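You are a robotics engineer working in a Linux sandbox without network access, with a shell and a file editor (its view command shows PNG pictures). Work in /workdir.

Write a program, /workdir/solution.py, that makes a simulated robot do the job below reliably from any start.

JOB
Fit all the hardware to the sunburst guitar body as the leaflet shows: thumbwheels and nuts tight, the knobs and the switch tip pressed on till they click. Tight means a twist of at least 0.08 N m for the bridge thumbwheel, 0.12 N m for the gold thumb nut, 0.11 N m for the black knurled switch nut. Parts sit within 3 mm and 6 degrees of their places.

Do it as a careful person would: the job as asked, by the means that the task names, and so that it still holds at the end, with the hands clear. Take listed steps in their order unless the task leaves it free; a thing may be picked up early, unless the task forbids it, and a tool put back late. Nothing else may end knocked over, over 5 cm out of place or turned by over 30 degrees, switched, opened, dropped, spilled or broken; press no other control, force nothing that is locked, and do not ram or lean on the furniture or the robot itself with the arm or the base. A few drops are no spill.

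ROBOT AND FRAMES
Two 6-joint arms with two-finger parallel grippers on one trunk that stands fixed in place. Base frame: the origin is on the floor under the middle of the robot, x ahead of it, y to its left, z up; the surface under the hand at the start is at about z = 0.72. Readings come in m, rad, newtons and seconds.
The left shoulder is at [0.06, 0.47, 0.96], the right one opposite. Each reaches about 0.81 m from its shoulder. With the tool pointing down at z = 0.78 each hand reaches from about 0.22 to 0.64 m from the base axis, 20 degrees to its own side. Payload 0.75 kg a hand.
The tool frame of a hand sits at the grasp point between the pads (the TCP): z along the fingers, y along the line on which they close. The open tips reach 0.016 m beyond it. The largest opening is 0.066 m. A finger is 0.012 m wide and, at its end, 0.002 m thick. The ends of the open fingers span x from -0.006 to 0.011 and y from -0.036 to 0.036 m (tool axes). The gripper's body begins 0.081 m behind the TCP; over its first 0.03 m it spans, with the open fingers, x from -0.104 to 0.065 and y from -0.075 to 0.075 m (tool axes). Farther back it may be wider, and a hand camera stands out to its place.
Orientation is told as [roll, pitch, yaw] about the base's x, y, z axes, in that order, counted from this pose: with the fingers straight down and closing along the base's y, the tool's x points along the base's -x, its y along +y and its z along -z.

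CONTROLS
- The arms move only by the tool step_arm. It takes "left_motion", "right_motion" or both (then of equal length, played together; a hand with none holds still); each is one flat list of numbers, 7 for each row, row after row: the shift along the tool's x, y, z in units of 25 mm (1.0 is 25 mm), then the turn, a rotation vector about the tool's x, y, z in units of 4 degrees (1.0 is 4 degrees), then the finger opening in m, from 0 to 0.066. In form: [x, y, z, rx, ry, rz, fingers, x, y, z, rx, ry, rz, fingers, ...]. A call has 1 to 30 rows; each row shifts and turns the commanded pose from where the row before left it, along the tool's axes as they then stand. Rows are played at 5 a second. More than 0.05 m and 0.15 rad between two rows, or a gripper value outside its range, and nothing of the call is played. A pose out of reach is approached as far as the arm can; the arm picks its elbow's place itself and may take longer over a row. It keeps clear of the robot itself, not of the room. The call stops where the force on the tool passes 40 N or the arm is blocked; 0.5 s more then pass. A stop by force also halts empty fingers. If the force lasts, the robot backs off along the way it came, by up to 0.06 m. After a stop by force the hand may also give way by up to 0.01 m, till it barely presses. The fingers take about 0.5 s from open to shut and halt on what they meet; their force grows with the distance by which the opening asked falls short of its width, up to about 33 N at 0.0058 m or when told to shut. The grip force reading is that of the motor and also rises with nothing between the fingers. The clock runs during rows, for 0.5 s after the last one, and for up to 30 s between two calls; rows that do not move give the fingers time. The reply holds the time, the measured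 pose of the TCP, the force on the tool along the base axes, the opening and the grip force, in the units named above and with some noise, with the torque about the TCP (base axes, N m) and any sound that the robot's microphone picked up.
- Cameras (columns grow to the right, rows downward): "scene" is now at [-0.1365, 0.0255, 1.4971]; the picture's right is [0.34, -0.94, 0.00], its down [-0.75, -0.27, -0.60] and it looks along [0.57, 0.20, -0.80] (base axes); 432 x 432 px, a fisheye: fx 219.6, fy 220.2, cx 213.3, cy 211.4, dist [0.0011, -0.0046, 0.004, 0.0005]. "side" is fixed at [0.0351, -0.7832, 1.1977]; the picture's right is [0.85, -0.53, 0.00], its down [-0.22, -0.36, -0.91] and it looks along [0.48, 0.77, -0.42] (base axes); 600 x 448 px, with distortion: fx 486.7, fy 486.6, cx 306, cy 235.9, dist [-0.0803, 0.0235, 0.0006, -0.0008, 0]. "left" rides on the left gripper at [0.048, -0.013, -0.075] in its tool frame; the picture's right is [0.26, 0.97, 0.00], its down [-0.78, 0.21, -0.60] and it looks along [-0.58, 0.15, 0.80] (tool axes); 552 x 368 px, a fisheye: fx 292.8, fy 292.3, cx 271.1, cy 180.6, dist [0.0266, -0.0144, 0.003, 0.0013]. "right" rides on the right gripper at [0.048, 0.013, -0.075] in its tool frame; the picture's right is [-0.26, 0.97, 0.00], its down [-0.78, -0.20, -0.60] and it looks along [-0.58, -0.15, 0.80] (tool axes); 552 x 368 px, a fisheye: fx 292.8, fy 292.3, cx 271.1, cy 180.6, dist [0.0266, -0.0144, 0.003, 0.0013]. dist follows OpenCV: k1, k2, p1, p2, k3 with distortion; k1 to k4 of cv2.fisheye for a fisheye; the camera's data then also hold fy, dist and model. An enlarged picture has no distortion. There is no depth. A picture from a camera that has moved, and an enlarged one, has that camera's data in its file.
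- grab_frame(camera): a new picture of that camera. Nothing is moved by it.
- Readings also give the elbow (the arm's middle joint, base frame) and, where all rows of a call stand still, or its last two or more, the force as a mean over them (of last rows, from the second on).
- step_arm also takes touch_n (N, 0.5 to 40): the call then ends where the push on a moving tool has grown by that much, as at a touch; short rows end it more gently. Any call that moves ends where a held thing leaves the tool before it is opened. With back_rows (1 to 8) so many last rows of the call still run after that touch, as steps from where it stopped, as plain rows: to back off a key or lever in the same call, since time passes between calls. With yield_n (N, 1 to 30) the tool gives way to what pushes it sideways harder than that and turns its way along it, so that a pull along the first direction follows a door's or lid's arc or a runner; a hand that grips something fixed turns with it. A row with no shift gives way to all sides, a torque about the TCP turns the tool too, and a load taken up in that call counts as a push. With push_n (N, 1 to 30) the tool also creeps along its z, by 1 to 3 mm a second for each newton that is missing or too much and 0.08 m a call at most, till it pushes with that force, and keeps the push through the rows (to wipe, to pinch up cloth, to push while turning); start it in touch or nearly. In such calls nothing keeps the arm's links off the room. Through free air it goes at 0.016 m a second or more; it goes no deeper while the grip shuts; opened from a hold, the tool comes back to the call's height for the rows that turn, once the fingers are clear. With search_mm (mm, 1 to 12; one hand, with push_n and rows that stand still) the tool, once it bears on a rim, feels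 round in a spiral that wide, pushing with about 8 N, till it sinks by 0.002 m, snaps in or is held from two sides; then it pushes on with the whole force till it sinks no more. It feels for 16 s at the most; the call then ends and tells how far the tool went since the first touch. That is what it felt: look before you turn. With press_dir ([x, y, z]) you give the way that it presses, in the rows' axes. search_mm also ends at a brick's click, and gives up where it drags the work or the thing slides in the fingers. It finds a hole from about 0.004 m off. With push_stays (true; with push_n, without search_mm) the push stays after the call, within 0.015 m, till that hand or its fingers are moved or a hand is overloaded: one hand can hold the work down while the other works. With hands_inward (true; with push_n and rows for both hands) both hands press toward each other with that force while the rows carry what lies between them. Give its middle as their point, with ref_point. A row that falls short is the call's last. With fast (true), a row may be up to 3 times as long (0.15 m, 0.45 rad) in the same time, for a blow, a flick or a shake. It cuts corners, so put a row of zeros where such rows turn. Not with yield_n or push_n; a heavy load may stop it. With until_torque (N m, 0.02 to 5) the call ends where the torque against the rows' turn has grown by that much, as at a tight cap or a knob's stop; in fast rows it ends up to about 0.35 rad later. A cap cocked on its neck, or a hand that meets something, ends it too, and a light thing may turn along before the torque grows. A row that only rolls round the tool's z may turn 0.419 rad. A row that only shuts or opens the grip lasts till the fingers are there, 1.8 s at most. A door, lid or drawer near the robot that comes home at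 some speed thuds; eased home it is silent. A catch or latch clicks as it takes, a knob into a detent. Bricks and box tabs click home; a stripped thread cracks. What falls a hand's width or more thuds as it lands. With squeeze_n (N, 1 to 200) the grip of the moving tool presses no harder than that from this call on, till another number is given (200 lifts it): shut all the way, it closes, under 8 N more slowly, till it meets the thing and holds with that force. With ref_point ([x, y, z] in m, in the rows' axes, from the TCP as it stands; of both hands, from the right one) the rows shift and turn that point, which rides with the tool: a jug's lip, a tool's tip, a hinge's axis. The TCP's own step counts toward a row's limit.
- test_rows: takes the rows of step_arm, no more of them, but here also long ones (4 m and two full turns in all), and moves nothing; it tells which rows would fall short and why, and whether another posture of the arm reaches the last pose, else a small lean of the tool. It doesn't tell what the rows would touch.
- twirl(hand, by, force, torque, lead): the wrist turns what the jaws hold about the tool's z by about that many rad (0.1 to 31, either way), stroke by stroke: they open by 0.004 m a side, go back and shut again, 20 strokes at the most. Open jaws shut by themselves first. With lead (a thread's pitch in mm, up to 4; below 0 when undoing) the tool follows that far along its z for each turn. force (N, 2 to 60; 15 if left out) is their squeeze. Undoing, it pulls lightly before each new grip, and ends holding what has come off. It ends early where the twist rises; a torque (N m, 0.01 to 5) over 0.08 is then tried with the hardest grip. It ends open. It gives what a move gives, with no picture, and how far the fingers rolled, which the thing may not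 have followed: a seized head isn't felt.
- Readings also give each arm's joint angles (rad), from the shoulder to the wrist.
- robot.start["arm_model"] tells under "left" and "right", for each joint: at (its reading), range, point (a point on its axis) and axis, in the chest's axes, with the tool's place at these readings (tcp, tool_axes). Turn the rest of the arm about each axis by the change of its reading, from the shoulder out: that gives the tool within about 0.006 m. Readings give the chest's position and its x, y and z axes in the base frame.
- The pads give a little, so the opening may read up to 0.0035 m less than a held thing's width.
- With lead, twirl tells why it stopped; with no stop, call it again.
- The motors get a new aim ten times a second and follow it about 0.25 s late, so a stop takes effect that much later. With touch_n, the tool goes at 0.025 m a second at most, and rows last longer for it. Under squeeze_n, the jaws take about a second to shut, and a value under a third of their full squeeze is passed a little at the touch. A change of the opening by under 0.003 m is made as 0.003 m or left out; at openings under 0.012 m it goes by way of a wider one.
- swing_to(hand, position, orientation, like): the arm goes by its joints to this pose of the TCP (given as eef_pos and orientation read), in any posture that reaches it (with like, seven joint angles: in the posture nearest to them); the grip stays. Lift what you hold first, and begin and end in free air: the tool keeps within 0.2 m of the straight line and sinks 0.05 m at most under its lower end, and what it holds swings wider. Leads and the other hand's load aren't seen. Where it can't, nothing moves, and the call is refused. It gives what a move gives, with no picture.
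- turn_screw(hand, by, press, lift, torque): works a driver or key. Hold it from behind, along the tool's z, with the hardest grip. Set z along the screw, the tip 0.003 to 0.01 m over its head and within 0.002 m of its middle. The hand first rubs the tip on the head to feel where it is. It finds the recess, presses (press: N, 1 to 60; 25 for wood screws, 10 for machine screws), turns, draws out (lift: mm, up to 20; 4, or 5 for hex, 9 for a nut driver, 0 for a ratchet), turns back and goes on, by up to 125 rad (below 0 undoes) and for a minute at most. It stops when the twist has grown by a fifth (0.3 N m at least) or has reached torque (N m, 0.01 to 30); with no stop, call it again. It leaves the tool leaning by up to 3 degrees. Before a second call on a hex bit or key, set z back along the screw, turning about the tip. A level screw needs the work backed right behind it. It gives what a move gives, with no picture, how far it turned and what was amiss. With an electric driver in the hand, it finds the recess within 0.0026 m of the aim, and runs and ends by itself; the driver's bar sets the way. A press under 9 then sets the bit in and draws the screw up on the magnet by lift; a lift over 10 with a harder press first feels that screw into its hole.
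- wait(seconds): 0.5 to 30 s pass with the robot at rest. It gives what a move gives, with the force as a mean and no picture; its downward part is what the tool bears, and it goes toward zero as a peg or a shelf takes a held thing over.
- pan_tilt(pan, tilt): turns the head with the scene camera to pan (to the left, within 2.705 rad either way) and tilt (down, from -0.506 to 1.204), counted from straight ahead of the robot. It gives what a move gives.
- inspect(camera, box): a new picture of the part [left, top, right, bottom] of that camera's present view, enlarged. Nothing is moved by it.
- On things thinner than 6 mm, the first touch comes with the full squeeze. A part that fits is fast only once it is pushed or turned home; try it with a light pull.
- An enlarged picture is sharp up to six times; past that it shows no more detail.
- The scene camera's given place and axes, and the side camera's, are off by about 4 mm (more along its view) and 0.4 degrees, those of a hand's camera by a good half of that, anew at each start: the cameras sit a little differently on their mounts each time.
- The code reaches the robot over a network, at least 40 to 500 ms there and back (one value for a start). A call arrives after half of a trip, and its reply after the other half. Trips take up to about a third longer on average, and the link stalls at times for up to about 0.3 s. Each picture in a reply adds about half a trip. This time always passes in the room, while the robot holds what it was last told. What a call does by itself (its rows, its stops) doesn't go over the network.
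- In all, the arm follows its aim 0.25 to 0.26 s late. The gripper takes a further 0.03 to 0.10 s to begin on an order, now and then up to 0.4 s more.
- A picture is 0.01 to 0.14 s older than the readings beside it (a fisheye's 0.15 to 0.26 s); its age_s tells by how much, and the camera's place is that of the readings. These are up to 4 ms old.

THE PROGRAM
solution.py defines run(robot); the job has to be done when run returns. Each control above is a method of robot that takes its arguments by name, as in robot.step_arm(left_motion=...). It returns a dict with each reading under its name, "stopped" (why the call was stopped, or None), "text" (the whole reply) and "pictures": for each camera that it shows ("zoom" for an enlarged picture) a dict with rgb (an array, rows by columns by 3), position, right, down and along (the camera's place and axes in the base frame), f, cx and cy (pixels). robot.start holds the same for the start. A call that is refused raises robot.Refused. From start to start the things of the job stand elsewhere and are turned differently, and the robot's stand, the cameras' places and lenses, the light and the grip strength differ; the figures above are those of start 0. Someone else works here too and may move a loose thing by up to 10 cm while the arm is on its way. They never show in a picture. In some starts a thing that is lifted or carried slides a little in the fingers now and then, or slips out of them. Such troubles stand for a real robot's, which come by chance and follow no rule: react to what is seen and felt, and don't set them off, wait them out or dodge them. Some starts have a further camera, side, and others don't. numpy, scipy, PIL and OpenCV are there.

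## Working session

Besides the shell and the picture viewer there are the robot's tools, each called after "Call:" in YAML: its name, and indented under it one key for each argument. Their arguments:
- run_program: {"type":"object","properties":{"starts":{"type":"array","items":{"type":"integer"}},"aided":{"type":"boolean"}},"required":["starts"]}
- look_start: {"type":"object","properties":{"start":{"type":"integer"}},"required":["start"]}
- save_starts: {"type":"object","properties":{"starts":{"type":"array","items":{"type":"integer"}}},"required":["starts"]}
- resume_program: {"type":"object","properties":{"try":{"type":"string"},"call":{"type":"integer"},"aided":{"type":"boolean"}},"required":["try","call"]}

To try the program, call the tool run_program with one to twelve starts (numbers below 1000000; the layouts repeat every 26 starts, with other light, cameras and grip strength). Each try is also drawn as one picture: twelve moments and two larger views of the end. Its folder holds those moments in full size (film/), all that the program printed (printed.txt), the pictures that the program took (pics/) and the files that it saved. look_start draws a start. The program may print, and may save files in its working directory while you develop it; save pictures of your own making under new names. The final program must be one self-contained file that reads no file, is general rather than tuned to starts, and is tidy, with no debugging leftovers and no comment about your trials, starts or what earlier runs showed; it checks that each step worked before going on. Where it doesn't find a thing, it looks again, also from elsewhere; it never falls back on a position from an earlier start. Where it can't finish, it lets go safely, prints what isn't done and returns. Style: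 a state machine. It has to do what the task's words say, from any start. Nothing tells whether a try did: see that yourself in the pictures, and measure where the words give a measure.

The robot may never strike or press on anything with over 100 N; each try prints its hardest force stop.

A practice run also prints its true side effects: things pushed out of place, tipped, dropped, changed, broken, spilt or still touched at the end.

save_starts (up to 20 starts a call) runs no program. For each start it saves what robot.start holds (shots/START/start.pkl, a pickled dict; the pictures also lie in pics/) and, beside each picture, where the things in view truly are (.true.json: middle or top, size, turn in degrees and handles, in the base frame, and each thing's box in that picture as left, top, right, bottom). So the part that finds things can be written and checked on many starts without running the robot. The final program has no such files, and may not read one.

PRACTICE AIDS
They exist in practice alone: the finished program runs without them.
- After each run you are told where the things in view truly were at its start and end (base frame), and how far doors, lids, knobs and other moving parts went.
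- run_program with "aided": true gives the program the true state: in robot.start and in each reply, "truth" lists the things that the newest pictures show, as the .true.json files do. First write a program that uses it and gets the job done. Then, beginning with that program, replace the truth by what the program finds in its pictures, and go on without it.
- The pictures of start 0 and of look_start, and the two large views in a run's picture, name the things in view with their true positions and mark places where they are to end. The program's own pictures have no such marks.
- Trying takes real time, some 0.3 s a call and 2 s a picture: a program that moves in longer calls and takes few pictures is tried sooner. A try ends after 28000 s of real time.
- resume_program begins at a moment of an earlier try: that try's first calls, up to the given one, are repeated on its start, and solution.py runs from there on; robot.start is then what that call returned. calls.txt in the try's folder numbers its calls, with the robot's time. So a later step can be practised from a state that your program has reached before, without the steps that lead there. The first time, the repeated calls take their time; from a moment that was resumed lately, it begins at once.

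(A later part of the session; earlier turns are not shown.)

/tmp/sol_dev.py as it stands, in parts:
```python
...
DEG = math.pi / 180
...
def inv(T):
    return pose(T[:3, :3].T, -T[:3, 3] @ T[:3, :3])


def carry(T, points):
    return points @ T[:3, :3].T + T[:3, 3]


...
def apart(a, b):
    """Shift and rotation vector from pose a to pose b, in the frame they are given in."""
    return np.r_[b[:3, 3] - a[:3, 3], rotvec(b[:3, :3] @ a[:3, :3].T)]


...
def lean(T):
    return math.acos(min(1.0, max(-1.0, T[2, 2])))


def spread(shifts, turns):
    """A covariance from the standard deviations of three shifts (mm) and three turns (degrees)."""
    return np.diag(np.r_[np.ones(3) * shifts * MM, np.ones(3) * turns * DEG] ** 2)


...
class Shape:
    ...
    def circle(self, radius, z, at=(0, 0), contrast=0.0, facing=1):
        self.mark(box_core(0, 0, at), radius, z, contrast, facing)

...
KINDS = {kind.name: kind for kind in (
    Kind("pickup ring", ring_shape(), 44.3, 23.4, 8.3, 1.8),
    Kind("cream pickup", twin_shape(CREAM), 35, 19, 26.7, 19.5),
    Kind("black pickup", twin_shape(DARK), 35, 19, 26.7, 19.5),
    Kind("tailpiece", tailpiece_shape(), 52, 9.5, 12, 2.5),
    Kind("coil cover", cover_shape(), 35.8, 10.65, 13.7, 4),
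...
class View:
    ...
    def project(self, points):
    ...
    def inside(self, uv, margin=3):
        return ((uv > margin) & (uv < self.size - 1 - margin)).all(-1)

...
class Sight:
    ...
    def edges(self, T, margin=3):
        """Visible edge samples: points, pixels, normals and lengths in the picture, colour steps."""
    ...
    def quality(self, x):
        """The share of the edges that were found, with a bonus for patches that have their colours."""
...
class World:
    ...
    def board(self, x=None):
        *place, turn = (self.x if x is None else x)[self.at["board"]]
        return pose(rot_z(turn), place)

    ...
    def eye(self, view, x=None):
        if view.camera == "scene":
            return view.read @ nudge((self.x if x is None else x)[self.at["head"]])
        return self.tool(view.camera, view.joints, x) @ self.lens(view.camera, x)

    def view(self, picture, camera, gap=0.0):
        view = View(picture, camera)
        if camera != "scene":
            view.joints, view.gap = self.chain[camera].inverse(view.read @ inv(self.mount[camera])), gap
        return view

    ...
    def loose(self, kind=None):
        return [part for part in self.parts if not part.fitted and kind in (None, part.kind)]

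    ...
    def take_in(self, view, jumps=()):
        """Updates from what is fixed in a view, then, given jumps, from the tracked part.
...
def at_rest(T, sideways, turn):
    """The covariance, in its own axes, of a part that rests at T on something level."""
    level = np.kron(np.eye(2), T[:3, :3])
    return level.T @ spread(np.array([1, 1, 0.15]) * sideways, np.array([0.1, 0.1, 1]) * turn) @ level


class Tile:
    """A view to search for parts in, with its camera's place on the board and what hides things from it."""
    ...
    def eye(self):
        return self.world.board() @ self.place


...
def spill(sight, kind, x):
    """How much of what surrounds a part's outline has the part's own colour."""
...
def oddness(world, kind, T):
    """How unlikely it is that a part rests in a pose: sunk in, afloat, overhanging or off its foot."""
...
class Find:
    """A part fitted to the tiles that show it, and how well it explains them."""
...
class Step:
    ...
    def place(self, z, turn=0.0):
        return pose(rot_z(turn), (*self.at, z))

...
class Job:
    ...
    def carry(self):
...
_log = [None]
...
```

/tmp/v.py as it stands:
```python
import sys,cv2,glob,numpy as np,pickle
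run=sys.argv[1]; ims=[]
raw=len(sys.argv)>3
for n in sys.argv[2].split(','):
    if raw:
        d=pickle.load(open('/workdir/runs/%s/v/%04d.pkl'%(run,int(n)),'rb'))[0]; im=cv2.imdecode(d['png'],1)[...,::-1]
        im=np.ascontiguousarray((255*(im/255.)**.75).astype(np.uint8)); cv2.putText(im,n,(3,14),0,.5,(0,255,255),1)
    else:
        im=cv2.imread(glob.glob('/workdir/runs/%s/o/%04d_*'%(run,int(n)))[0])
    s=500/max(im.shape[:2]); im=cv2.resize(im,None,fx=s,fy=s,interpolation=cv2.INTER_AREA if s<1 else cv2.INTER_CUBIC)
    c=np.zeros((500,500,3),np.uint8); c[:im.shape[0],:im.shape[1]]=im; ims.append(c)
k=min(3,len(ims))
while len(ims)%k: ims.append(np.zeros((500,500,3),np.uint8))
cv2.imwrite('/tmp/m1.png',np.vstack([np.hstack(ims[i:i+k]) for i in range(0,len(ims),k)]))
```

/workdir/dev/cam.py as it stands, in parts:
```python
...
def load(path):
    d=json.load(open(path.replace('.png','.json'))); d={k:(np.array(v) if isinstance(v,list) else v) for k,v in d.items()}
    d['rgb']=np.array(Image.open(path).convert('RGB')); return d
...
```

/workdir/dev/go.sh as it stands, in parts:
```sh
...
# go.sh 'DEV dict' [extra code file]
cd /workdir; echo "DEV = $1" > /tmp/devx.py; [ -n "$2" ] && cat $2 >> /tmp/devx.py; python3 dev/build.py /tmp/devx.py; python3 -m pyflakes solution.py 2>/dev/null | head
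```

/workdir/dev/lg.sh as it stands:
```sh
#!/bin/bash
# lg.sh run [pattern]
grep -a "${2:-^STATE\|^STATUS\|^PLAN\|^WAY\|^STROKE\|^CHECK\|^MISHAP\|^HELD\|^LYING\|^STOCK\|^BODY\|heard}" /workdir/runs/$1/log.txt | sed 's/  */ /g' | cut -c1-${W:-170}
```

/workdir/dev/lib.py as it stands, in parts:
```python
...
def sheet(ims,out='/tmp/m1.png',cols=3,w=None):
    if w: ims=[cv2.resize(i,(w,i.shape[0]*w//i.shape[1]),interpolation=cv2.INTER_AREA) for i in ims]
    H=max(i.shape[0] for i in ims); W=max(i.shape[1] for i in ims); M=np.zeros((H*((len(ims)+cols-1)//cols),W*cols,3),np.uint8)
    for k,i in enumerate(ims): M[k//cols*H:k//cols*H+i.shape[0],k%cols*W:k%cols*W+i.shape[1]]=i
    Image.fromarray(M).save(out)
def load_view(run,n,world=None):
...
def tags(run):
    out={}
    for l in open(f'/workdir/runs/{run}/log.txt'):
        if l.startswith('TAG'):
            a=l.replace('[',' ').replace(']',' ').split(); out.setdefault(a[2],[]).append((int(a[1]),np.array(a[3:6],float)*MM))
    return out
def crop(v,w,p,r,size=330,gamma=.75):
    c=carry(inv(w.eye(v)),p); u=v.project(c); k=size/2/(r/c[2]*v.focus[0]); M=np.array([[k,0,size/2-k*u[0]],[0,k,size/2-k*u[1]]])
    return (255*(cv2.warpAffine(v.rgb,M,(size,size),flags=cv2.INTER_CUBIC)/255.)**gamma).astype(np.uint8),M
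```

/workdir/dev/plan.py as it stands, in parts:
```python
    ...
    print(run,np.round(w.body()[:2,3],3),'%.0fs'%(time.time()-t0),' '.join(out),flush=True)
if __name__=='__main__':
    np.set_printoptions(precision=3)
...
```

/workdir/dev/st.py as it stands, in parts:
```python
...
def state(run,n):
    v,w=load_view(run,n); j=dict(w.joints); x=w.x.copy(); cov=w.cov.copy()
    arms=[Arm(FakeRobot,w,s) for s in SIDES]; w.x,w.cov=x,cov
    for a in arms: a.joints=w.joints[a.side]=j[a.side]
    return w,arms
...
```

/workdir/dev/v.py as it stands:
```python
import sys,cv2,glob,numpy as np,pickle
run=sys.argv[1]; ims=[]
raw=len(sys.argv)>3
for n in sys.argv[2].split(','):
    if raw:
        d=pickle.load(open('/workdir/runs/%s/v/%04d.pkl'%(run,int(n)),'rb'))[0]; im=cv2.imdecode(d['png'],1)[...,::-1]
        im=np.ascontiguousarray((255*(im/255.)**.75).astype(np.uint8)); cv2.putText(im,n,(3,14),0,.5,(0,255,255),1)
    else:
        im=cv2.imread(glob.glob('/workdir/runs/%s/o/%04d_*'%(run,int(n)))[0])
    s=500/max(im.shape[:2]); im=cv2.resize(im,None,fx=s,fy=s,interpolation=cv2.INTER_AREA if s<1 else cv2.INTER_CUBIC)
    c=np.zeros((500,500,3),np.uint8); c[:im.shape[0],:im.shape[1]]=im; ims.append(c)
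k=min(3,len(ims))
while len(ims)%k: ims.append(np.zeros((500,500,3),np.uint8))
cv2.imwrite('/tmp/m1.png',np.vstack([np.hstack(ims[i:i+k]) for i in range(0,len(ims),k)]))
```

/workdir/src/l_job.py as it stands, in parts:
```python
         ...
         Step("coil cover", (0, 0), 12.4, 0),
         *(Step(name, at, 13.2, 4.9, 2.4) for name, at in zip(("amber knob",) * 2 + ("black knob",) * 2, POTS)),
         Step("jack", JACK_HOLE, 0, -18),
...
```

```bash
cd /workdir && cat > /tmp/t4.py <<'EOF'
exec(open('/workdir/dev/st.py').read())
np.set_printoptions(precision=2)
def alltiles(run):
    return tags(run)['tile']
def mk(run,ns):
    tiles=[]
    for n in ns:
        v,w0=load_view(run,n); v2,w=load_view(run,n+1); 
        # world after the view was taken in is not stored: redo it
        w0.wide[v.camera]=load_view(run,n-1)[0]; w0.tracked=None; w0.take_in(v); tiles.append(Tile(w0,v))
    return tiles,w0
if __name__=='__main__':
  _log[0]=open('/dev/null','w'); os.chdir('/tmp')
  for run,name,T in (('028_start23','black knob',None),):
    w,arms=state(run,31); part=[p for p in w.loose(KINDS[name]) if lean(p.local)>1][0]; ims=[]
    for n,pt in alltiles(run):
        v,w=load_view(run,n); P=w.board()@part.local; c=carry(inv(w.eye(v)),carry(P,part.kind.middle))
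        if c[2]>0 and v.inside(v.project(c),10):
            tiles,w=mk(run,[n]); P=w.board()@part.local; f=Find(tiles,part.kind,P,at_rest(P,1.5,3))
            if f.views:
                s=f.sights[0]; print(n,'views %.2f q %.2f match %.2f fit %.2f spill %.2f odd %.2f'%(f.views,f.quality,s.match,s.quality(f.x),spill(s,part.kind,f.x),oddness(w,part.kind,f.pose)),apart(P,f.pose)*1e3)
                im,M=crop(tiles[0].view,w,carry(P,part.kind.middle),.03,250); im=np.ascontiguousarray(im)
                for u in s.edges(s.place(f.x))[1]: cv2.circle(im,tuple(int(c) for c in M@np.r_[u,1]),1,(0,255,0),-1)
                cv2.putText(im,str(n),(3,14),0,.5,(255,255,0),1); ims.append(im)
    sheet(ims[:18],cols=6)
EOF
python3 /tmp/t4.py; dev/lg.sh 028_start23 '^STOCK\|STATE SEARCH\|STATE NEXT' | grep -a -n "STOCK\|SEARCH" | head -8 | cut -c1-200
```

```text
20 views 1.00 q 0.60 match 0.77 fit 0.88 spill 0.10 odd 0.09 [-0.28 -0.06 -0.07 -2.33  0.03  8.53]
22 views 0.95 q 0.54 match 0.71 fit 0.80 spill 0.09 odd 0.09 [ 0.14 -0.06 -0.05 -1.   -0.82 -8.54]
76 views 1.00 q 0.33 match 0.72 fit 0.72 spill 0.48 odd 0.09 [-0.03 -0.36 -0.04 -2.37 -0.48  1.18]
78 views 1.00 q 0.50 match 0.62 fit 0.74 spill 0.09 odd 0.09 [-0.21  0.08 -0.05 -0.61 -0.73 -8.66]
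457 views 0.72 q 0.60 match 0.80 fit 0.89 spill 0.03 odd 0.09 [-0.31 -0.19 -0.02 -2.27 -1.14 -8.84]
459 views 1.00 q 0.51 match 0.69 fit 0.76 spill 0.11 odd 0.09 [ 0.34 -0.16 -0.07 -2.63 -1.01 -5.67]
465 views 1.00 q 0.35 match 0.53 fit 0.58 spill 0.17 odd 0.09 [ -0.15  -1.19  -0.17 -11.76  -2.07  10.49]
467 views 1.00 q 0.36 match 0.40 fit 0.51 spill 0.05 odd 0.09 [ 0.46  0.3  -0.12  2.32  3.01 35.98]
515 views 1.00 q 0.42 match 0.48 fit 0.60 spill 0.05 odd 0.09 [ 0.75  0.43 -0.06  2.76  0.23 -6.26]
1:STOCK 20 switch tip boa [ 121 -275 5] 89 q0.75; bridge boa [ 95 -310 0] 0 q0.55; black knob boa [ -85 -458 3] 86 q0.62; jack boa [ 5 -419 0] 0 q0.58; black knob boa [ 6 -
4:STATE SEARCH thumbwheel tries 2 real 877 cpu 48.3 pic 74
5:STOCK 19 switch tip boa [ 121 -275 5] 89 q0.75; bridge boa [ 95 -310 0] 0 q0.55
8:STOCK 19 switch tip boa [ 121 -275 5] 89 q0.88; bridge boa [ 96 -311 1] 0 q0.53
21:STATE SEARCH black knob tries 1 real 6501 cpu 261 pic 443
22:STOCK 19 switch tip boa [ 121 -275 5] 89 q0.88
23:STOCK 19 switch tip boa [ 121 -275 5] 89 q0.88
24:STOCK 20 switch tip boa [ 121 -275 5] 89 q0.77; jack boa [ 5 -420 -1] 0 q0.60; black knob boa [ -85 -458 3] 86 q0.61
```

View /tmp/m1.png

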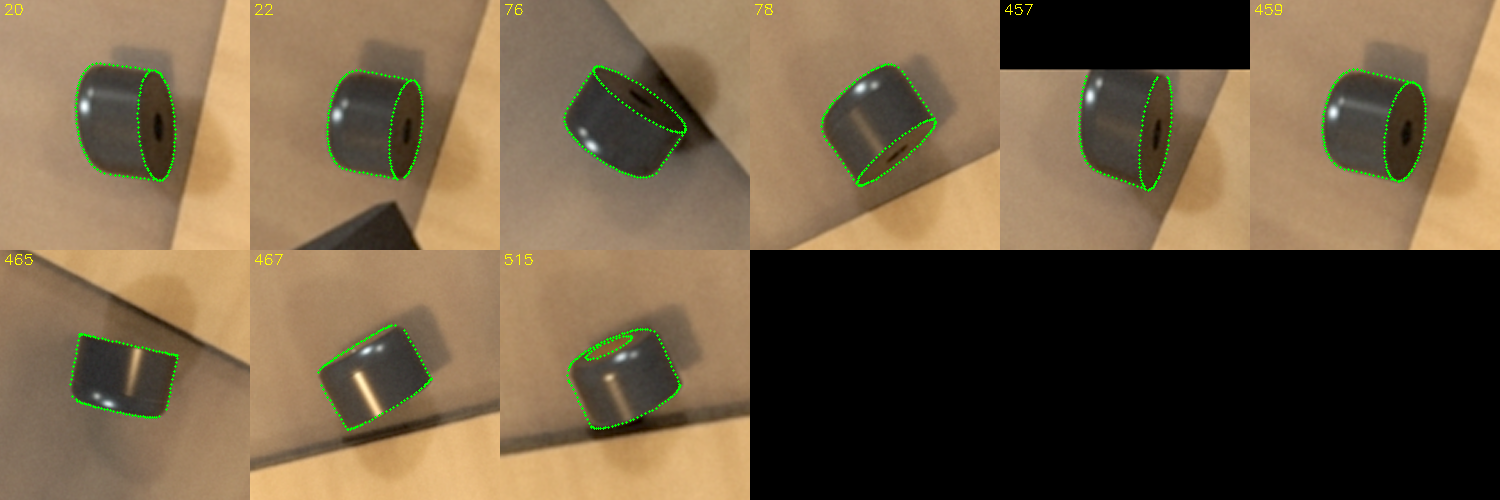

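```bash
cd /workdir && sed -n 175,270p src/e_vision.py; sed -n 1,194p src/c_shape.py | grep -n "def \|class "; sed -n '/def cylinder/,/def circle/p' src/c_shape.py | head -80
```

```text
        window = middle[..., None] + np.arange(-2, 3)
        jump = profile[index, middle + 2] - profile[index, middle - 2]
        rise = dot(profile[index[..., None], window + 1] - profile[index[..., None], window - 1], jump[:, :, None])
        rise = np.maximum(rise - 0.4 * rise.max(-1, keepdims=True), 0) + 1e-9
        self.offsets = dot(rise, steps[window]) / rise.sum(-1)
        self.drawn = uv, normal  #D
        return True

    def evidence(self, twist, width):
        """Information and pull on the shape's twist, from the steps near where the edges are expected."""
        miss = self.offsets - (self.rows @ twist)[:, None]
        sigma = np.hypot(width, self.noise)
        weight = self.strength * np.exp(-0.5 * (miss / sigma[:, None]) ** 2)
        total = weight.sum(1)
        target = dot(weight, self.offsets) / (total + 1e-9)
        weighted = self.rows.T * (self.share * total / (total + 0.25) / (self.noise ** 2 + 0.25 * width ** 2))
        self.hits = (self.strength * np.exp(-0.5 * (miss / (1.3 * self.noise[:, None])) ** 2)).max(1)
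        self.match = self.hits @ self.lengths / self.length
        about = np.eye(6)
        about[:3, 3:] = np.cross(np.eye(3), self.pivot)
        floor = about @ spread(0.5 * self.slack / MM, 0.02) @ about.T
        information = weighted @ self.rows
        damp = np.linalg.inv(np.eye(6) + information @ floor)
        return damp @ information, damp @ weighted @ target


def refine(sights, mean, cov, start=None, reaches=(7, 4)):
    """Updates a Gaussian state so that the sights' edges lie on the steps in their pictures."""
    x, identity = (mean if start is None else start).copy(), np.eye(len(mean))
    motions = [sight.motion(x, np.flatnonzero(np.diag(cov))) for sight in sights]
    gain = identity
    for reach in reaches:
        seen = [(sight, D) for sight, D in zip(sights, motions) if sight.measure(x, reach)]
        step = np.zeros(len(x))
        for width in reach * np.array([0.5, 0.35, 0.22, 0.12, 0.06]):
            information, pull = 0 * identity, np.zeros(len(x))
            for sight, D in seen:
                H, g = sight.evidence(D @ step, width)
                information, pull = information + D.T @ H @ D, pull + D.T @ g
            gain = np.linalg.inv(identity + cov @ information)
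            step = gain @ (cov @ pull + mean - x)
        x += step
    cov = gain @ cov
    return x, (cov + cov.T) / 2


def twisted(points, twists):
    """The points under each of many twists about the origin."""
    angle = np.linalg.norm(twists[:, 3:], axis=1)[:, None, None] + 1e-9
    K = np.cross(np.eye(3), twists[:, None, 3:]) / angle
    R = np.eye(3) + np.sin(angle) * K + (1 - np.cos(angle)) * K @ K
    return points.astype(np.float32) @ R.transpose(0, 2, 1).astype(np.float32) + twists[:, None, :3].astype(np.float32)


def search(sight, mean, cov, colour=1.0, tries=250):
    """Searches a Gaussian state, coarse to fine, for the place where a shape's edges and colours fit."""
    view, T = sight.view, sight.place(mean)
    points, uv, normal, length, _ = sight.edges(T, margin=-40)
    if len(points) < 4:
        return mean
    thin = slice(None, None, 1 + len(points) // 220)
    points, normal, length = points[thin], normal[thin], length[thin]
    doubled = np.c_[normal[:, 0] ** 2 - normal[:, 1] ** 2, 2 * normal.prod(1)] * (length / length.sum())[:, None]
    spots, area, colours = sight.patches(T, margin=-40)
    thin = slice(None, None, 1 + len(spots) // 200)
    spots, area, colours = spots[thin], area[thin] / (area[thin].sum() + 1e-9), colours[thin]
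    pivot, D = points.mean(0), sight.motion(mean, np.flatnonzero(np.diag(cov)))
    D[:3] += np.cross(D[3:].T, pivot).T
    values, vectors = np.linalg.eigh(D @ cov @ D.T)
    live = values > 1e-11
    basis, back = vectors[:, live] * np.sqrt(values[live]), vectors[:, live] / np.sqrt(values[live])
    cloud = np.vstack([points, spots]) - pivot
    random = np.random.default_rng(1)
    centre, root = np.zeros(live.sum()), np.eye(live.sum())
    for turn in range(9):
        draws = centre + random.standard_normal((tries * (3 if turn == 0 else 1), len(centre))) @ root.T
        draws[0] = centre
        moved = twisted(cloud, draws @ basis.T) + pivot.astype(np.float32)
        uv = view.project(moved)
        scatter = np.median(np.linalg.norm(uv[1:40, ::5] - uv[0, ::5], axis=-1))
        level = int(np.clip(math.log2(max(scatter, 1e-3) / 4), 0, 3))
        score = dot(view.look_up("edges", level, uv[:, :len(points)]), doubled).sum(1) * 1.5 ** level
        for kind in np.unique(colours) if colour else ():
            these = np.flatnonzero(colours == kind)
            score += colour * view.look_up(kind, level, uv[:, len(points) + these]) @ area[these]
        score -= 0.004 * dot(draws, draws)
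        elite = draws[np.argsort(-score)[:tries // 10]]
        centre = elite[:6].mean(0)
        root = np.linalg.cholesky(0.8 * (elite - centre).T @ (elite - centre) / len(elite) + 0.2 * root @ root.T)
        if scatter < 2.5:
            break
    return mean + cov @ D.T @ back @ centre
5:def box_core(half_x, half_y, at=(0, 0)):
10:def polygon_core(radius, sides, at=(0, 0), turn=0.0):
15:def side_normals(core):
20:def outline(core, corner, step):
38:class Shape:
45:    def __init__(self, step=1.0):
51:    def add_edges(self, points, tangents, a, b, radius, length, contrast):
57:    def line(self, start, end, a, b, radius=0.0, contrast=0.0):
65:    def rim(self, path, z, facing=1, radius=0.0, flat=False, contrast=0.0):
72:    def mark(self, core, corner, z, contrast=0.0, facing=1):
75:    def circle(self, radius, z, at=(0, 0), contrast=0.0, facing=1):
78:    def solid(self, core, corner, low, high):
86:    def paint(self, points, normals, area, colour):
91:    def paint_level(self, core, corner, z, colour, hole=None, facing=1):
104:    def covers(core, corner, points):
108:    def prism(self, core, corner, low, high, side=None, top=None, rounding=0.0, chamfer=0.0, foot=True, hole=None,
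143:    def cylinder(self, radius, low, high, side=None, top=None, at=(0, 0), **options):
146:    def block(self, half_x, half_y, corner, low, high, side=None, top=None, at=(0, 0), **options):
149:    def include(self, other, T):
160:class Solids:
163:    def __init__(self):
166:    def add(self, solids, T, margin=0.0):
173:    def joined(self, other):
179:    def distance(self, points):
185:    def hide(self, points):
    def cylinder(self, radius, low, high, side=None, top=None, at=(0, 0), **options):
        self.prism(box_core(0, 0, at), radius, low, high, side, top, **options)

    def block(self, half_x, half_y, corner, low, high, side=None, top=None, at=(0, 0), **options):
        self.prism(box_core(half_x - corner, half_y - corner, at), corner, low, high, side, top, **options)

    def include(self, other, T):
        """Takes in another shape at a pose, with every second sample of it."""
        edges, patches, solids = other.edges[::2].copy(), other.patches[::2].copy(), Solids().add(other.solids, T)
        for rows, vectors, size in ((edges, 12, 13), (patches, 6, 6)):
            rows[:, :vectors] = (rows[:, :vectors].reshape(-1, 3) @ T[:3, :3].T).reshape(-1, vectors)
            rows[:, :3] += T[:3, 3]
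            rows[:, size] *= 2
        self.edges, self.patches = np.vstack([self.edges, edges]), np.vstack([self.patches, patches])
        self.solids += np.split(solids.planes, solids.starts[1:])


class Solids:
    """Convex solids gathered in one frame, to test points and lines of sight against."""

    def __init__(self):
        self.planes, self.starts = np.zeros((0, 4)), []

    def add(self, solids, T, margin=0.0):
        for planes in solids:
            normals = planes[:, :3] @ T[:3, :3].T
            self.starts.append(len(self.planes))
            self.planes = np.vstack([self.planes, np.c_[normals, planes[:, 3] + normals @ T[:3, 3] + margin]])
        return self

    def joined(self, other):
        both = Solids()
        both.planes = np.vstack([self.planes, other.planes])
        both.starts = self.starts + [start + len(self.planes) for start in other.starts]
        return both

    def distance(self, points):
        """A lower bound of each point's distance from the solids, negative inside them."""
        if not self.starts:
            return np.ones(len(points))
        return np.maximum.reduceat(points @ self.planes[:, :3].T - self.planes[:, 3], self.starts, 1).min(1)

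    def hide(self, points):
        """Which points are hidden from the origin."""
        if not self.starts or not len(points):
            return np.zeros(len(points), bool)
        planes = self.planes.astype(np.float32)
        along = points.astype(np.float32) @ planes[:, :3].T
        cut = planes[:, 3] / np.where(along == 0, 1e-12, along)
        enter = np.maximum.reduceat(np.where(along < 0, cut, 0), self.starts, 1)
        leave = np.minimum.reduceat(np.where(along >= 0, cut, 1), self.starts, 1)
        return (enter < np.minimum(leave, 1 - 0.3 * MM / np.linalg.norm(points, axis=1)[:, None])).any(1)
```

```bash
cd /workdir && cat > /tmp/t5.py <<'EOF'
exec(open('/tmp/t4.py').read().split("if __name__")[0])
_log[0]=open('/dev/null','w'); os.chdir('/tmp'); ims=[]
for run,ns in (('028_start23',(20,78,465,467,515)),('028_start25',(20,22,))):
    w,arms=state(run,31); part=[p for p in w.loose(KINDS['black knob']) if lean(p.local)>1][0]
    for n in ns:
        tiles,w=mk(run,[n]); P=w.board()@part.local; f=Find(tiles,part.kind,P,spread(1.5,4))
        if not f.views: continue
        s=f.sights[0]; print(n,'q %.2f match %.2f fit %.2f lean %.1f z %.1f'%(f.quality,s.match,s.quality(f.x),lean(f.pose)/DEG,(inv(w.board())@f.pose)[2,3]*1e3), 'px/mm %.1f'%(s.view.focus[0]/s.place(f.x)[2,3]/1e3))
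        im,M=crop(tiles[0].view,w,carry(f.pose,part.kind.middle),.019,480); im=np.ascontiguousarray(im)
        for u,h in zip(s.drawn[0],s.hits): cv2.circle(im,tuple(int(round(c)) for c in M@np.r_[u,1]),1,(int(255*(1-h)),int(255*h),0),-1)
        cv2.putText(im,str(n),(3,14),0,.5,(255,255,0),1); ims.append(im)
sheet(ims[:6],cols=3)
EOF
python3 /tmp/t5.py; sed -n 108,142p src/c_shape.py
```

```text
20 q 0.62 match 0.80 fit 0.91 lean 85.8 z 1.3 px/mm 1.8
78 q 0.52 match 0.65 fit 0.77 lean 86.1 z 0.5 px/mm 2.0
465 q 0.48 match 0.71 fit 0.76 lean 87.5 z -0.3 px/mm 2.6
467 q 0.56 match 0.68 fit 0.79 lean 89.8 z -0.5 px/mm 2.6
515 q 0.46 match 0.52 fit 0.65 lean 87.5 z 0.7 px/mm 1.8
20 q 0.71 match 0.85 fit 0.98 lean 86.2 z 2.3 px/mm 1.7
22 q 0.63 match 0.76 fit 0.94 lean 86.0 z 2.1 px/mm 1.5
    def prism(self, core, corner, low, high, side=None, top=None, rounding=0.0, chamfer=0.0, foot=True, hole=None,
              mirror=False):
        """An upright prism with the colours of its side and top; its upper rim is rounded or chamfered.

        A side that mirrors the ground hardly stands out from it, so its edges count for less.
        """
        path, shoulder = outline(core, corner, self.step), high - rounding - chamfer
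        if chamfer:
            for size, z, inner in ((corner, shoulder, False), (corner - chamfer, high, True)):
                bevel = outline(core, size, self.step)
                out = np.c_[bevel[:, 2:4], np.zeros(len(bevel))]
                self.add_edges(np.c_[bevel[:, :2], np.full(len(bevel), z)], np.cross(out, UP), unit(out + UP),
                               UP if inner else out, 0, bevel[:, 4] * (0.35 if mirror and not inner else 1), 0)
        else:
            self.rim(path, high, 1, rounding)
        upper = len(self.edges)
        if foot:
            self.rim(path, low, -1)
        normals = np.c_[side_normals(core), np.zeros(len(core))]
        for point, a, b in zip(core, np.roll(normals, 1, 0), normals):
            if shoulder - low > 1.2:
                self.line((*point, low), (*point, shoulder), a, b, corner)
        self.edges[upper:, 13] *= 0.35 if mirror else 1
        self.solid(core, corner, low, shoulder)
        if shoulder < high - 0.5:
            self.solid(core, corner - chamfer - 0.35 * rounding, shoulder, high - 0.3 * rounding)
        if side is not None:
            path = outline(core, corner, 1.6 * self.step)
            count = max(1, round((high - low) / (1.6 * self.step)))
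            for z in low + (np.arange(count) + 0.5) / count * (high - low - 0.4 * rounding):
                self.paint(np.c_[path[:, :2], np.full(len(path), z)], np.c_[path[:, 2:4], 0 * path[:, 0]],
                           path[:, 4] * (high - low) / count, side)
        if top is not None:
            self.paint_level(core, corner - 0.4 * rounding, high, top, hole)
```

View /tmp/m1.png

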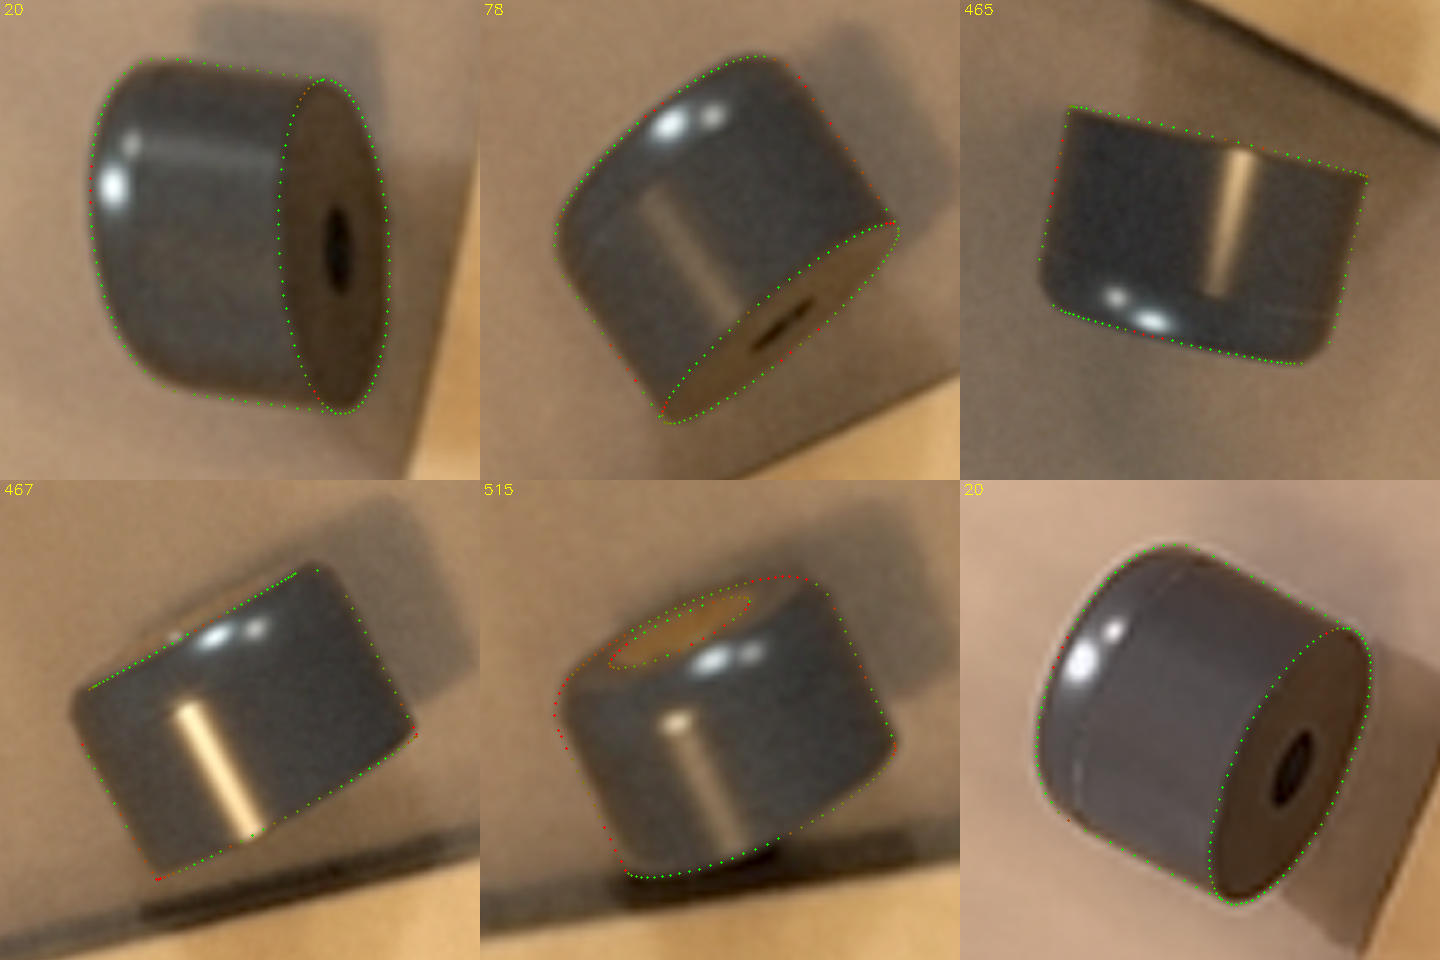

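```bash
cd /workdir && cp -r src /tmp/src_bak8; cat dev/det.py; cat dev/dete.py; ls -la /tmp/sel.pkl dev/sel.pkl; python3 -c "
import pickle; S=pickle.load(open('/workdir/dev/sel.pkl','rb')); print(list(S))"; ls runs | tr '\n' ' ' | cut -c1-3000
```

```text
exec(open('/workdir/dev/lib.py').read())
exec(open('/workdir/dev/exp.py').read().split('def setup')[0])
import json,time,collections
from multiprocessing import Pool
def truth(run):
    T={}
    for f in glob.glob('/workdir/shots/%s/pics/*true.json'%run.split('start')[1]):
        for t in json.load(open(f))['things']: T[tuple(t['centre'])]=t
    return list(T.values())
def one(run):
    t0=time.time(); tiles=[]; w=World(START); ims=[]
    for n,p in tags(run)['tile']:
        x=load_view(run,n+1)[1].x; v,w=load_view(run,n,w); w.x=x; w.parts=[]; w.balance_colours(v); tiles.append(Tile(w,v))
    take_stock(w,tiles,list(KINDS.values())); t1=time.time()-t0; dd=doubtful(w); take_stock(w,tiles,dd,True); dt=time.time()-t0
    T=truth(run); W=np.array([t['centre'] for t in T if 'washer' in t['name']][0]); B=np.r_[W[:2]+(.088,.2756),.729]; msg=[]
    for t in T:
        k=NAMES[t['name']]; c=[(np.linalg.norm((e:=(carry(f.local,f.kind.middle)+B-t['centre'])*1e3)[:2]),e,f) for f in w.parts if f.kind.name==k]
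        d,e,f=min(c,key=lambda a:a[0]) if c else (99,0,None)
        if d>5.5 or abs(e[2])>3 or abs(lean(f.local)/DEG-t['tilt'])>10: msg.append('%s %s %s/%s q%s;'%(k,np.round(e) if f else '-',f and round(lean(f.local)/DEG),t['tilt'],f and round(f.find.quality,2)))
    good=[(p.kind.name,p.find.quality,p.find.views) for p in w.parts]; bad=[]
    for f in w.finds:
        if not any(p.kind is f.kind and f.overlaps(Solids().add([p.kind.hull],p.find.pose)) for p in w.parts):
            bad.append((f.kind.name,f.quality,not any(f.overlaps(Solids().add([p.kind.hull],p.find.pose)) for p in w.parts)))
    for p in w.parts:
        f=p.find
        if f.kind.name in ('switch tip',) or lean(f.pose)>.2 or f.quality<.6:
            s=f.sights[int(np.argmax(f.fits))]; v=s.view; S=s.place(f.x); c=carry(S,f.kind.middle); u=v.project(c); k=65/(max(.022,f.kind.radius*1.2)/c[2]*v.focus[0]); M=np.array([[k,0,65-k*u[0]],[0,k,65-k*u[1]]]); im=cv2.warpAffine(v.rgb,M,(130,130),flags=cv2.INTER_CUBIC)
            for u in s.edges(S)[1][::2]: cv2.circle(im,tuple(int(c) for c in M@np.r_[u,1]),0,(0,255,0),-1)
            cv2.putText(im,'%s %.2f %d %.1f'%(run[9:],f.quality,lean(f.pose)/DEG,f.views),(2,10),0,.4,(255,255,255)); cv2.putText(im,f.kind.name,(2,125),0,.4,(255,255,255)); ims.append(im)
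    print(run,len(w.parts),'%.0f %.0f s'%(t1,dt),len(dd),len(w.finds),*msg,flush=True); return good,bad,ims,[(p.kind.name,p.local) for p in w.parts]
if __name__=='__main__':
    np.set_printoptions(precision=2)
    runs=sorted(r for r in os.listdir('runs') if r.startswith(sys.argv[1])); R=Pool(2).map(one,runs,1)
    good=sum((r[0] for r in R),[]); bad=sum((r[1] for r in R),[])
    for k in KINDS: print(k.ljust(13),'good',np.percentile([g[1] for g in good if g[0]==k],[0,20,50]),'bad any %.2f free %.2f'%(max([b[1] for b in bad if b[0]==k]+[0]),max([b[1] for b in bad if b[0]==k and b[2]]+[0])))
    sheet(sum((r[2] for r in R),[]),cols=12); pickle.dump({run:r[3] for run,r in zip(runs,R)},open('/tmp/sel.pkl','wb'))
exec(open('/workdir/dev/lib.py').read())
exec(open('/workdir/dev/exp.py').read().split('def setup')[0])
import json,collections
np.set_printoptions(precision=2)
D=pickle.load(open('/tmp/det.pkl','rb')); CNT=dict.fromkeys(KINDS,1); CNT.update({k:2 for k in ('pickup ring','black knob','amber knob','thumb nut','thumbwheel')})
def truth(run):
    T={}
    for f in glob.glob('shots/%s/pics/*true.json'%run.split('start')[1]):
        for t in json.load(open(f))['things']: T[tuple(t['centre'])]=t
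    return list(T.values())
class F(Find):
    def __init__(s,d): s.__dict__.update(d); s.kind=KINDS[d['kind']]; s.quality=d['q']
good=collections.defaultdict(list); bad=collections.defaultdict(list); ims=[]; SEL={}
for run,R in D.items():
    R=sorted(map(F,R),key=lambda f:-(f.q-.35)*f.size**.3); sel=[]
    for f in R:
        if f.q>.4 and sum(g.kind is f.kind for g in sel)<CNT[f.kind.name] and not any(f.overlaps(g.kind,g.pose) for g in sel): sel.append(f)
    SEL[run]=[(f.kind.name,f.local,f.n,f.pose) for f in sel]
    T=truth(run); W=np.array([t['centre'] for t in T if 'washer' in t['name']][0]); B=np.r_[W[:2]+(.088,.2756),.729]; msg=[]
    for t in T:
        k=NAMES[t['name']]; c=[(np.linalg.norm((e:=(carry(f.local,f.kind.middle)+B-t['centre'])*1e3)[:2]),e,f) for f in sel if f.kind.name==k]
        d,e,f=min(c,key=lambda a:a[0]) if c else (99,0,None)
        if d>5 or abs(e[2])>3 or abs(lean(f.pose)/DEG-t['tilt'])>10: msg.append('%s %s %s/%s q%s;'%(k,np.round(e) if f else '-',f and round(lean(f.pose)/DEG),t['tilt'],f and round(f.q,2)))
    print(run,len(sel),*msg)
    for f in sel:
        good[f.kind.name].append((f.q,f.match,f.colour,f.rough))
        if f.kind.name in ('black knob','switch nut','switch tip') or lean(f.pose)>.2:
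            v,w=load_view(run,f.n); w2=load_view(run,f.n+1)[1]; w.x=w2.x; im,M=crop(v,w,carry(f.pose,f.kind.middle),.022,130)
            for u in Sight(v,f.kind.shape,None).edges(inv(w.eye(v))@f.pose)[1][::2]: cv2.circle(im,tuple(int(c) for c in M@np.r_[u,1]),0,(0,255,0),-1)
            cv2.putText(im,'%s %.2f %d'%(run[9:],f.q,lean(f.pose)/DEG),(2,10),0,.4,(255,255,255)); ims.append(im)
    for k in KINDS:
        c=[f for f in R if f.kind.name==k and not any(g.kind is f.kind and f.overlaps(g.kind,g.pose) for g in sel)]
        free=[f.q for f in c if not any(f.overlaps(g.kind,g.pose) for g in sel)]
        bad[k].append((max([f.q for f in c]+[0]),max(free+[0])))
for k in KINDS: print(k.ljust(13),'good q',np.percentile(np.array(good[k])[:,0],[0,50]),'match',np.percentile(np.array(good[k])[:,1],[0,50]),'col',np.percentile(np.array(good[k])[:,2],[0,50]),'rough',np.percentile(np.array(good[k])[:,3],[0,50]),'bad',np.max(bad[k],0))
sheet(ims,cols=12); pickle.dump(SEL,open('/tmp/sel.pkl','wb'))
-rw-r--r-- 1 agent agent 41431 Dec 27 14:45 /tmp/sel.pkl
-rw-r--r-- 1 agent agent 41431 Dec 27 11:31 dev/sel.pkl
['017_start0', '017_start1', '017_start10', '017_start12', '017_start13', '017_start2', '017_start3', '017_start4', '017_start6', '017_start7', '017_start8', '017_start9']
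002_start1 003_start0 004_start0 005_start0 007_start0 008_start0 008_start1 008_start10 008_start2 009_start0 010_start0 011_start0 011_start10 012_start1 012_start10 013_start1 013_start10 014_start111 014_start33 014_start59 014_start7 014_start85 015_start11 015_start35 016_start10 016_start59 016_start7 017_start0 017_start1 017_start10 017_start12 017_start13 017_start2 017_start3 017_start4 017_start6 017_start7 017_start8 017_start9 018_start0 018_start1 018_start10 018_start13 018_start2 018_start6 018_start7 018_start8 019_start27 019_start28 019_start29 019_start30 019_start32 019_start33 019_start35 019_start36 019_start38 019_start39 019_start56 019_start61 020_start26 020_start27 020_start28 020_start29 020_start30 020_start61 021_start28 021_start29 021_start30 021_start32 021_start33 021_start35 021_start36 021_start37 021_start38 021_start39 021_start56 021_start61 022_start30 022_start36 022_start39 023_start36 023_start39 024_start28 024_start29 024_start30 024_start32 024_start33 024_start34 024_start35 024_start36 024_start37 024_start38 024_start39 024_start56 025_start28 025_start29 025_start30 025_start32 025_start33 025_start34 025_start35 025_start36 025_start37 025_start38 025_start55 025_start56 026_start28 026_start29 026_start30 026_start32 026_start33 026_start34 026_start35 026_start36 026_start37 026_start38 026_start39 026_start55 027_start28 028_start14 028_start15 028_start16 028_start17 028_start18 028_start19 028_start20 028_start21 028_start22 028_start23 028_start24 028_start25 029_start21 029_start23 029_start24 029_start25 
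```

```bash
cd /workdir && W=250 dev/lg.sh 028_start21 '^R t\|^STATUS\|^STATE\|^pict\|^grasp\|^LYING' | awk '/STATE PICK thumbwheel tries 3/{f=1} f&&n++<62' | cut -c1-210 | awk 'NR<24||NR>44'; python3 dev/v.py 028_start21 94,96,101,102,104,107
```

```text
STATE PICK thumbwheel tries 3 real 1306 cpu 126 pic 99
R t 604 rows 34 miss [ 0.9 1.1 -0.4 -103.1 -142.8 246.5] F [ 4.6 -0.6 -2.6] Mz -0.05 gap 29.7 grip 0.1 
R t 605 rows 34 miss [ 0.3 -0.3 -0.3 4.1 -2.1 3.2] F [ 4.6 -0.2 -2.4] Mz 0.10 gap 29.7 grip 0.1 
R t 608 rows 6 miss [ 0.3 -0.5 0.5 -3.5 0.7 -0.2] F [-3.1 -1. 2.8] Mz 0.12 gap 29.7 grip 0.1 
picture 100 right 293 
picture 101 right 1402 
LYING thumbwheel board True 0.45 [ 0.4 1.4 -1. 0.3 -0.2 -18.3]
R t 612 rows 5 miss [ 0.3 0.1 0.2 -8.4 1.7 2.8] F [-3.7 -1. 4.3] Mz 0.13 gap 29.7 grip 0 
picture 102 right 1387 
grasp miss [0.6 0. 9. ]
R t 614 rows 2 miss [ 0.6 -0.1 2.7 10.1 -4.5 -3.2] F [-5.7 -1.5 8.5] Mz -0.10 gap 29.4 grip 0 
R t 615 rows 1 miss [ 1.1 0.1 2.3 4.5 -9.4 3.9] F [-6.5 -2.7 13.9] Mz 0.09 gap 29 grip 0.1 
R t 616 rows 1 miss [ 1.3 0.3 2.1 2.4 -8.9 3.4] F [-8.4 -3.8 15.6] Mz 0.05 gap 29 grip 0.1 
R t 618 rows 1 miss [ 1.7 0.3 2.3 2.8 -5.7 2.5] F [-8.7 -2.4 16.3] Mz -0.07 gap 29 grip 0.1 
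R t 619 rows 1 miss [ 2.2 0.5 2.2 0.7 -7.3 2.8] F [-2.1 -1.7 16.3] Mz 0.03 gap 29 grip 0.2 
R t 621 rows 1 miss [ 2.1 0.5 2.1 0.7 -7.3 2.8] F [-1.8 -1.6 15.8] Mz 0.06 gap 29 grip 0.1 
R t 622 rows 1 miss [ 2.1 0.5 2. 0.7 -7.3 0.8] F [-1.7 -0.3 17.5] Mz -0.02 gap 29 grip 0.1 
R t 623 rows 1 miss [ 1.9 0.5 2. 0.6 -7.3 2.8] F [-1.2 1.2 15.6] Mz -0.07 gap 29.4 grip 0 
R t 625 rows 1 miss [ 2.1 0.6 2. 0.6 -7.3 -1.2] F [-1.6 -1.2 16.4] Mz 0.11 gap 29 grip 0.1 
R t 626 rows 1 miss [ 1.9 0.6 2.1 6.9 -8.5 -2.6] F [ 0.2 -1. 15.4] Mz -0.07 gap 29.4 grip 0.1 
picture 103 right 1387 
grasp miss [1.8 0.5 2.6]
R t 628 rows 1 miss [ 2.4 0.4 2.4 2.1 -4.3 2.7] F [-7.8 -3.1 23. ] Mz 0.03 gap 28.7 grip 0 
R t 652 rows 0 touch F [-1. -1. 0.7] Mz 0.10 gap 38.1 grip 0.1 stopped in row 1 (right hand): the force on the tool passed its limit at 40 N (the readings are from after the stop); the commanded pose is now the
STATE RECOVER thumbwheel tries 5 real 1500 cpu 127 pic 105
R t 654 rows 0 touch F [-2.9 0.3 0.9] Mz -0.03 gap 45.5 grip 0 
R t 656 rows 5 miss [-18. -6.1 -20.1 -30.3 67.8 -17.7] F [ 4.4 -0.4 -3.5] Mz 0.10 gap 45.5 grip 0 
STATE SEARCH thumbwheel tries 6 real 1507 cpu 127 pic 105
R t 662 rows 24 miss [ -1. -1.7 -8.3 -11.5 19.1 -3. ] F [-7.8 -1.6 -0.7] Mz -0.07 gap 65.5 grip 0 
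R t 663 rows 1 miss [ 0.7 0.1 -0.7 -1.9 -1.7 -0.6] F [9.7 2.8 1.4] Mz 0.05 gap 65.5 grip 0 
picture 106 right 293 
picture 107 right 552 
R t 669 rows 19 miss [-0.3 -0.9 0.2 -2.3 -3.3 0.5] F [5.9 3.2 0.5] Mz -0.04 gap 65.5 grip 0 
R t 670 rows 1 miss [-0.2 0.9 0.1 1.3 2.4 -2.3] F [0.8 0.8 2.6] Mz -0.01 gap 65.5 grip 0 
picture 108 right 293 
picture 109 right 552 
R t 679 rows 9 miss [ 0.3 -0.5 1.3 2. -1.3 -0.6] F [ 5.4 3.5 -1. ] Mz 0.02 gap 65.5 grip 0 
R t 681 rows 1 miss [ 0.6 1.1 -1.1 1. -3.3 -2.1] F [1. 0.5 2.5] Mz -0.02 gap 65.5 grip 0 
picture 110 right 293 
picture 111 right 552 
R t 684 rows 7 miss [-0.1 1.1 -1.7 -2.1 7.4 7.3] F [-6.5 -2.8 -1.6] Mz 0.01 gap 65.5 grip 0 
```

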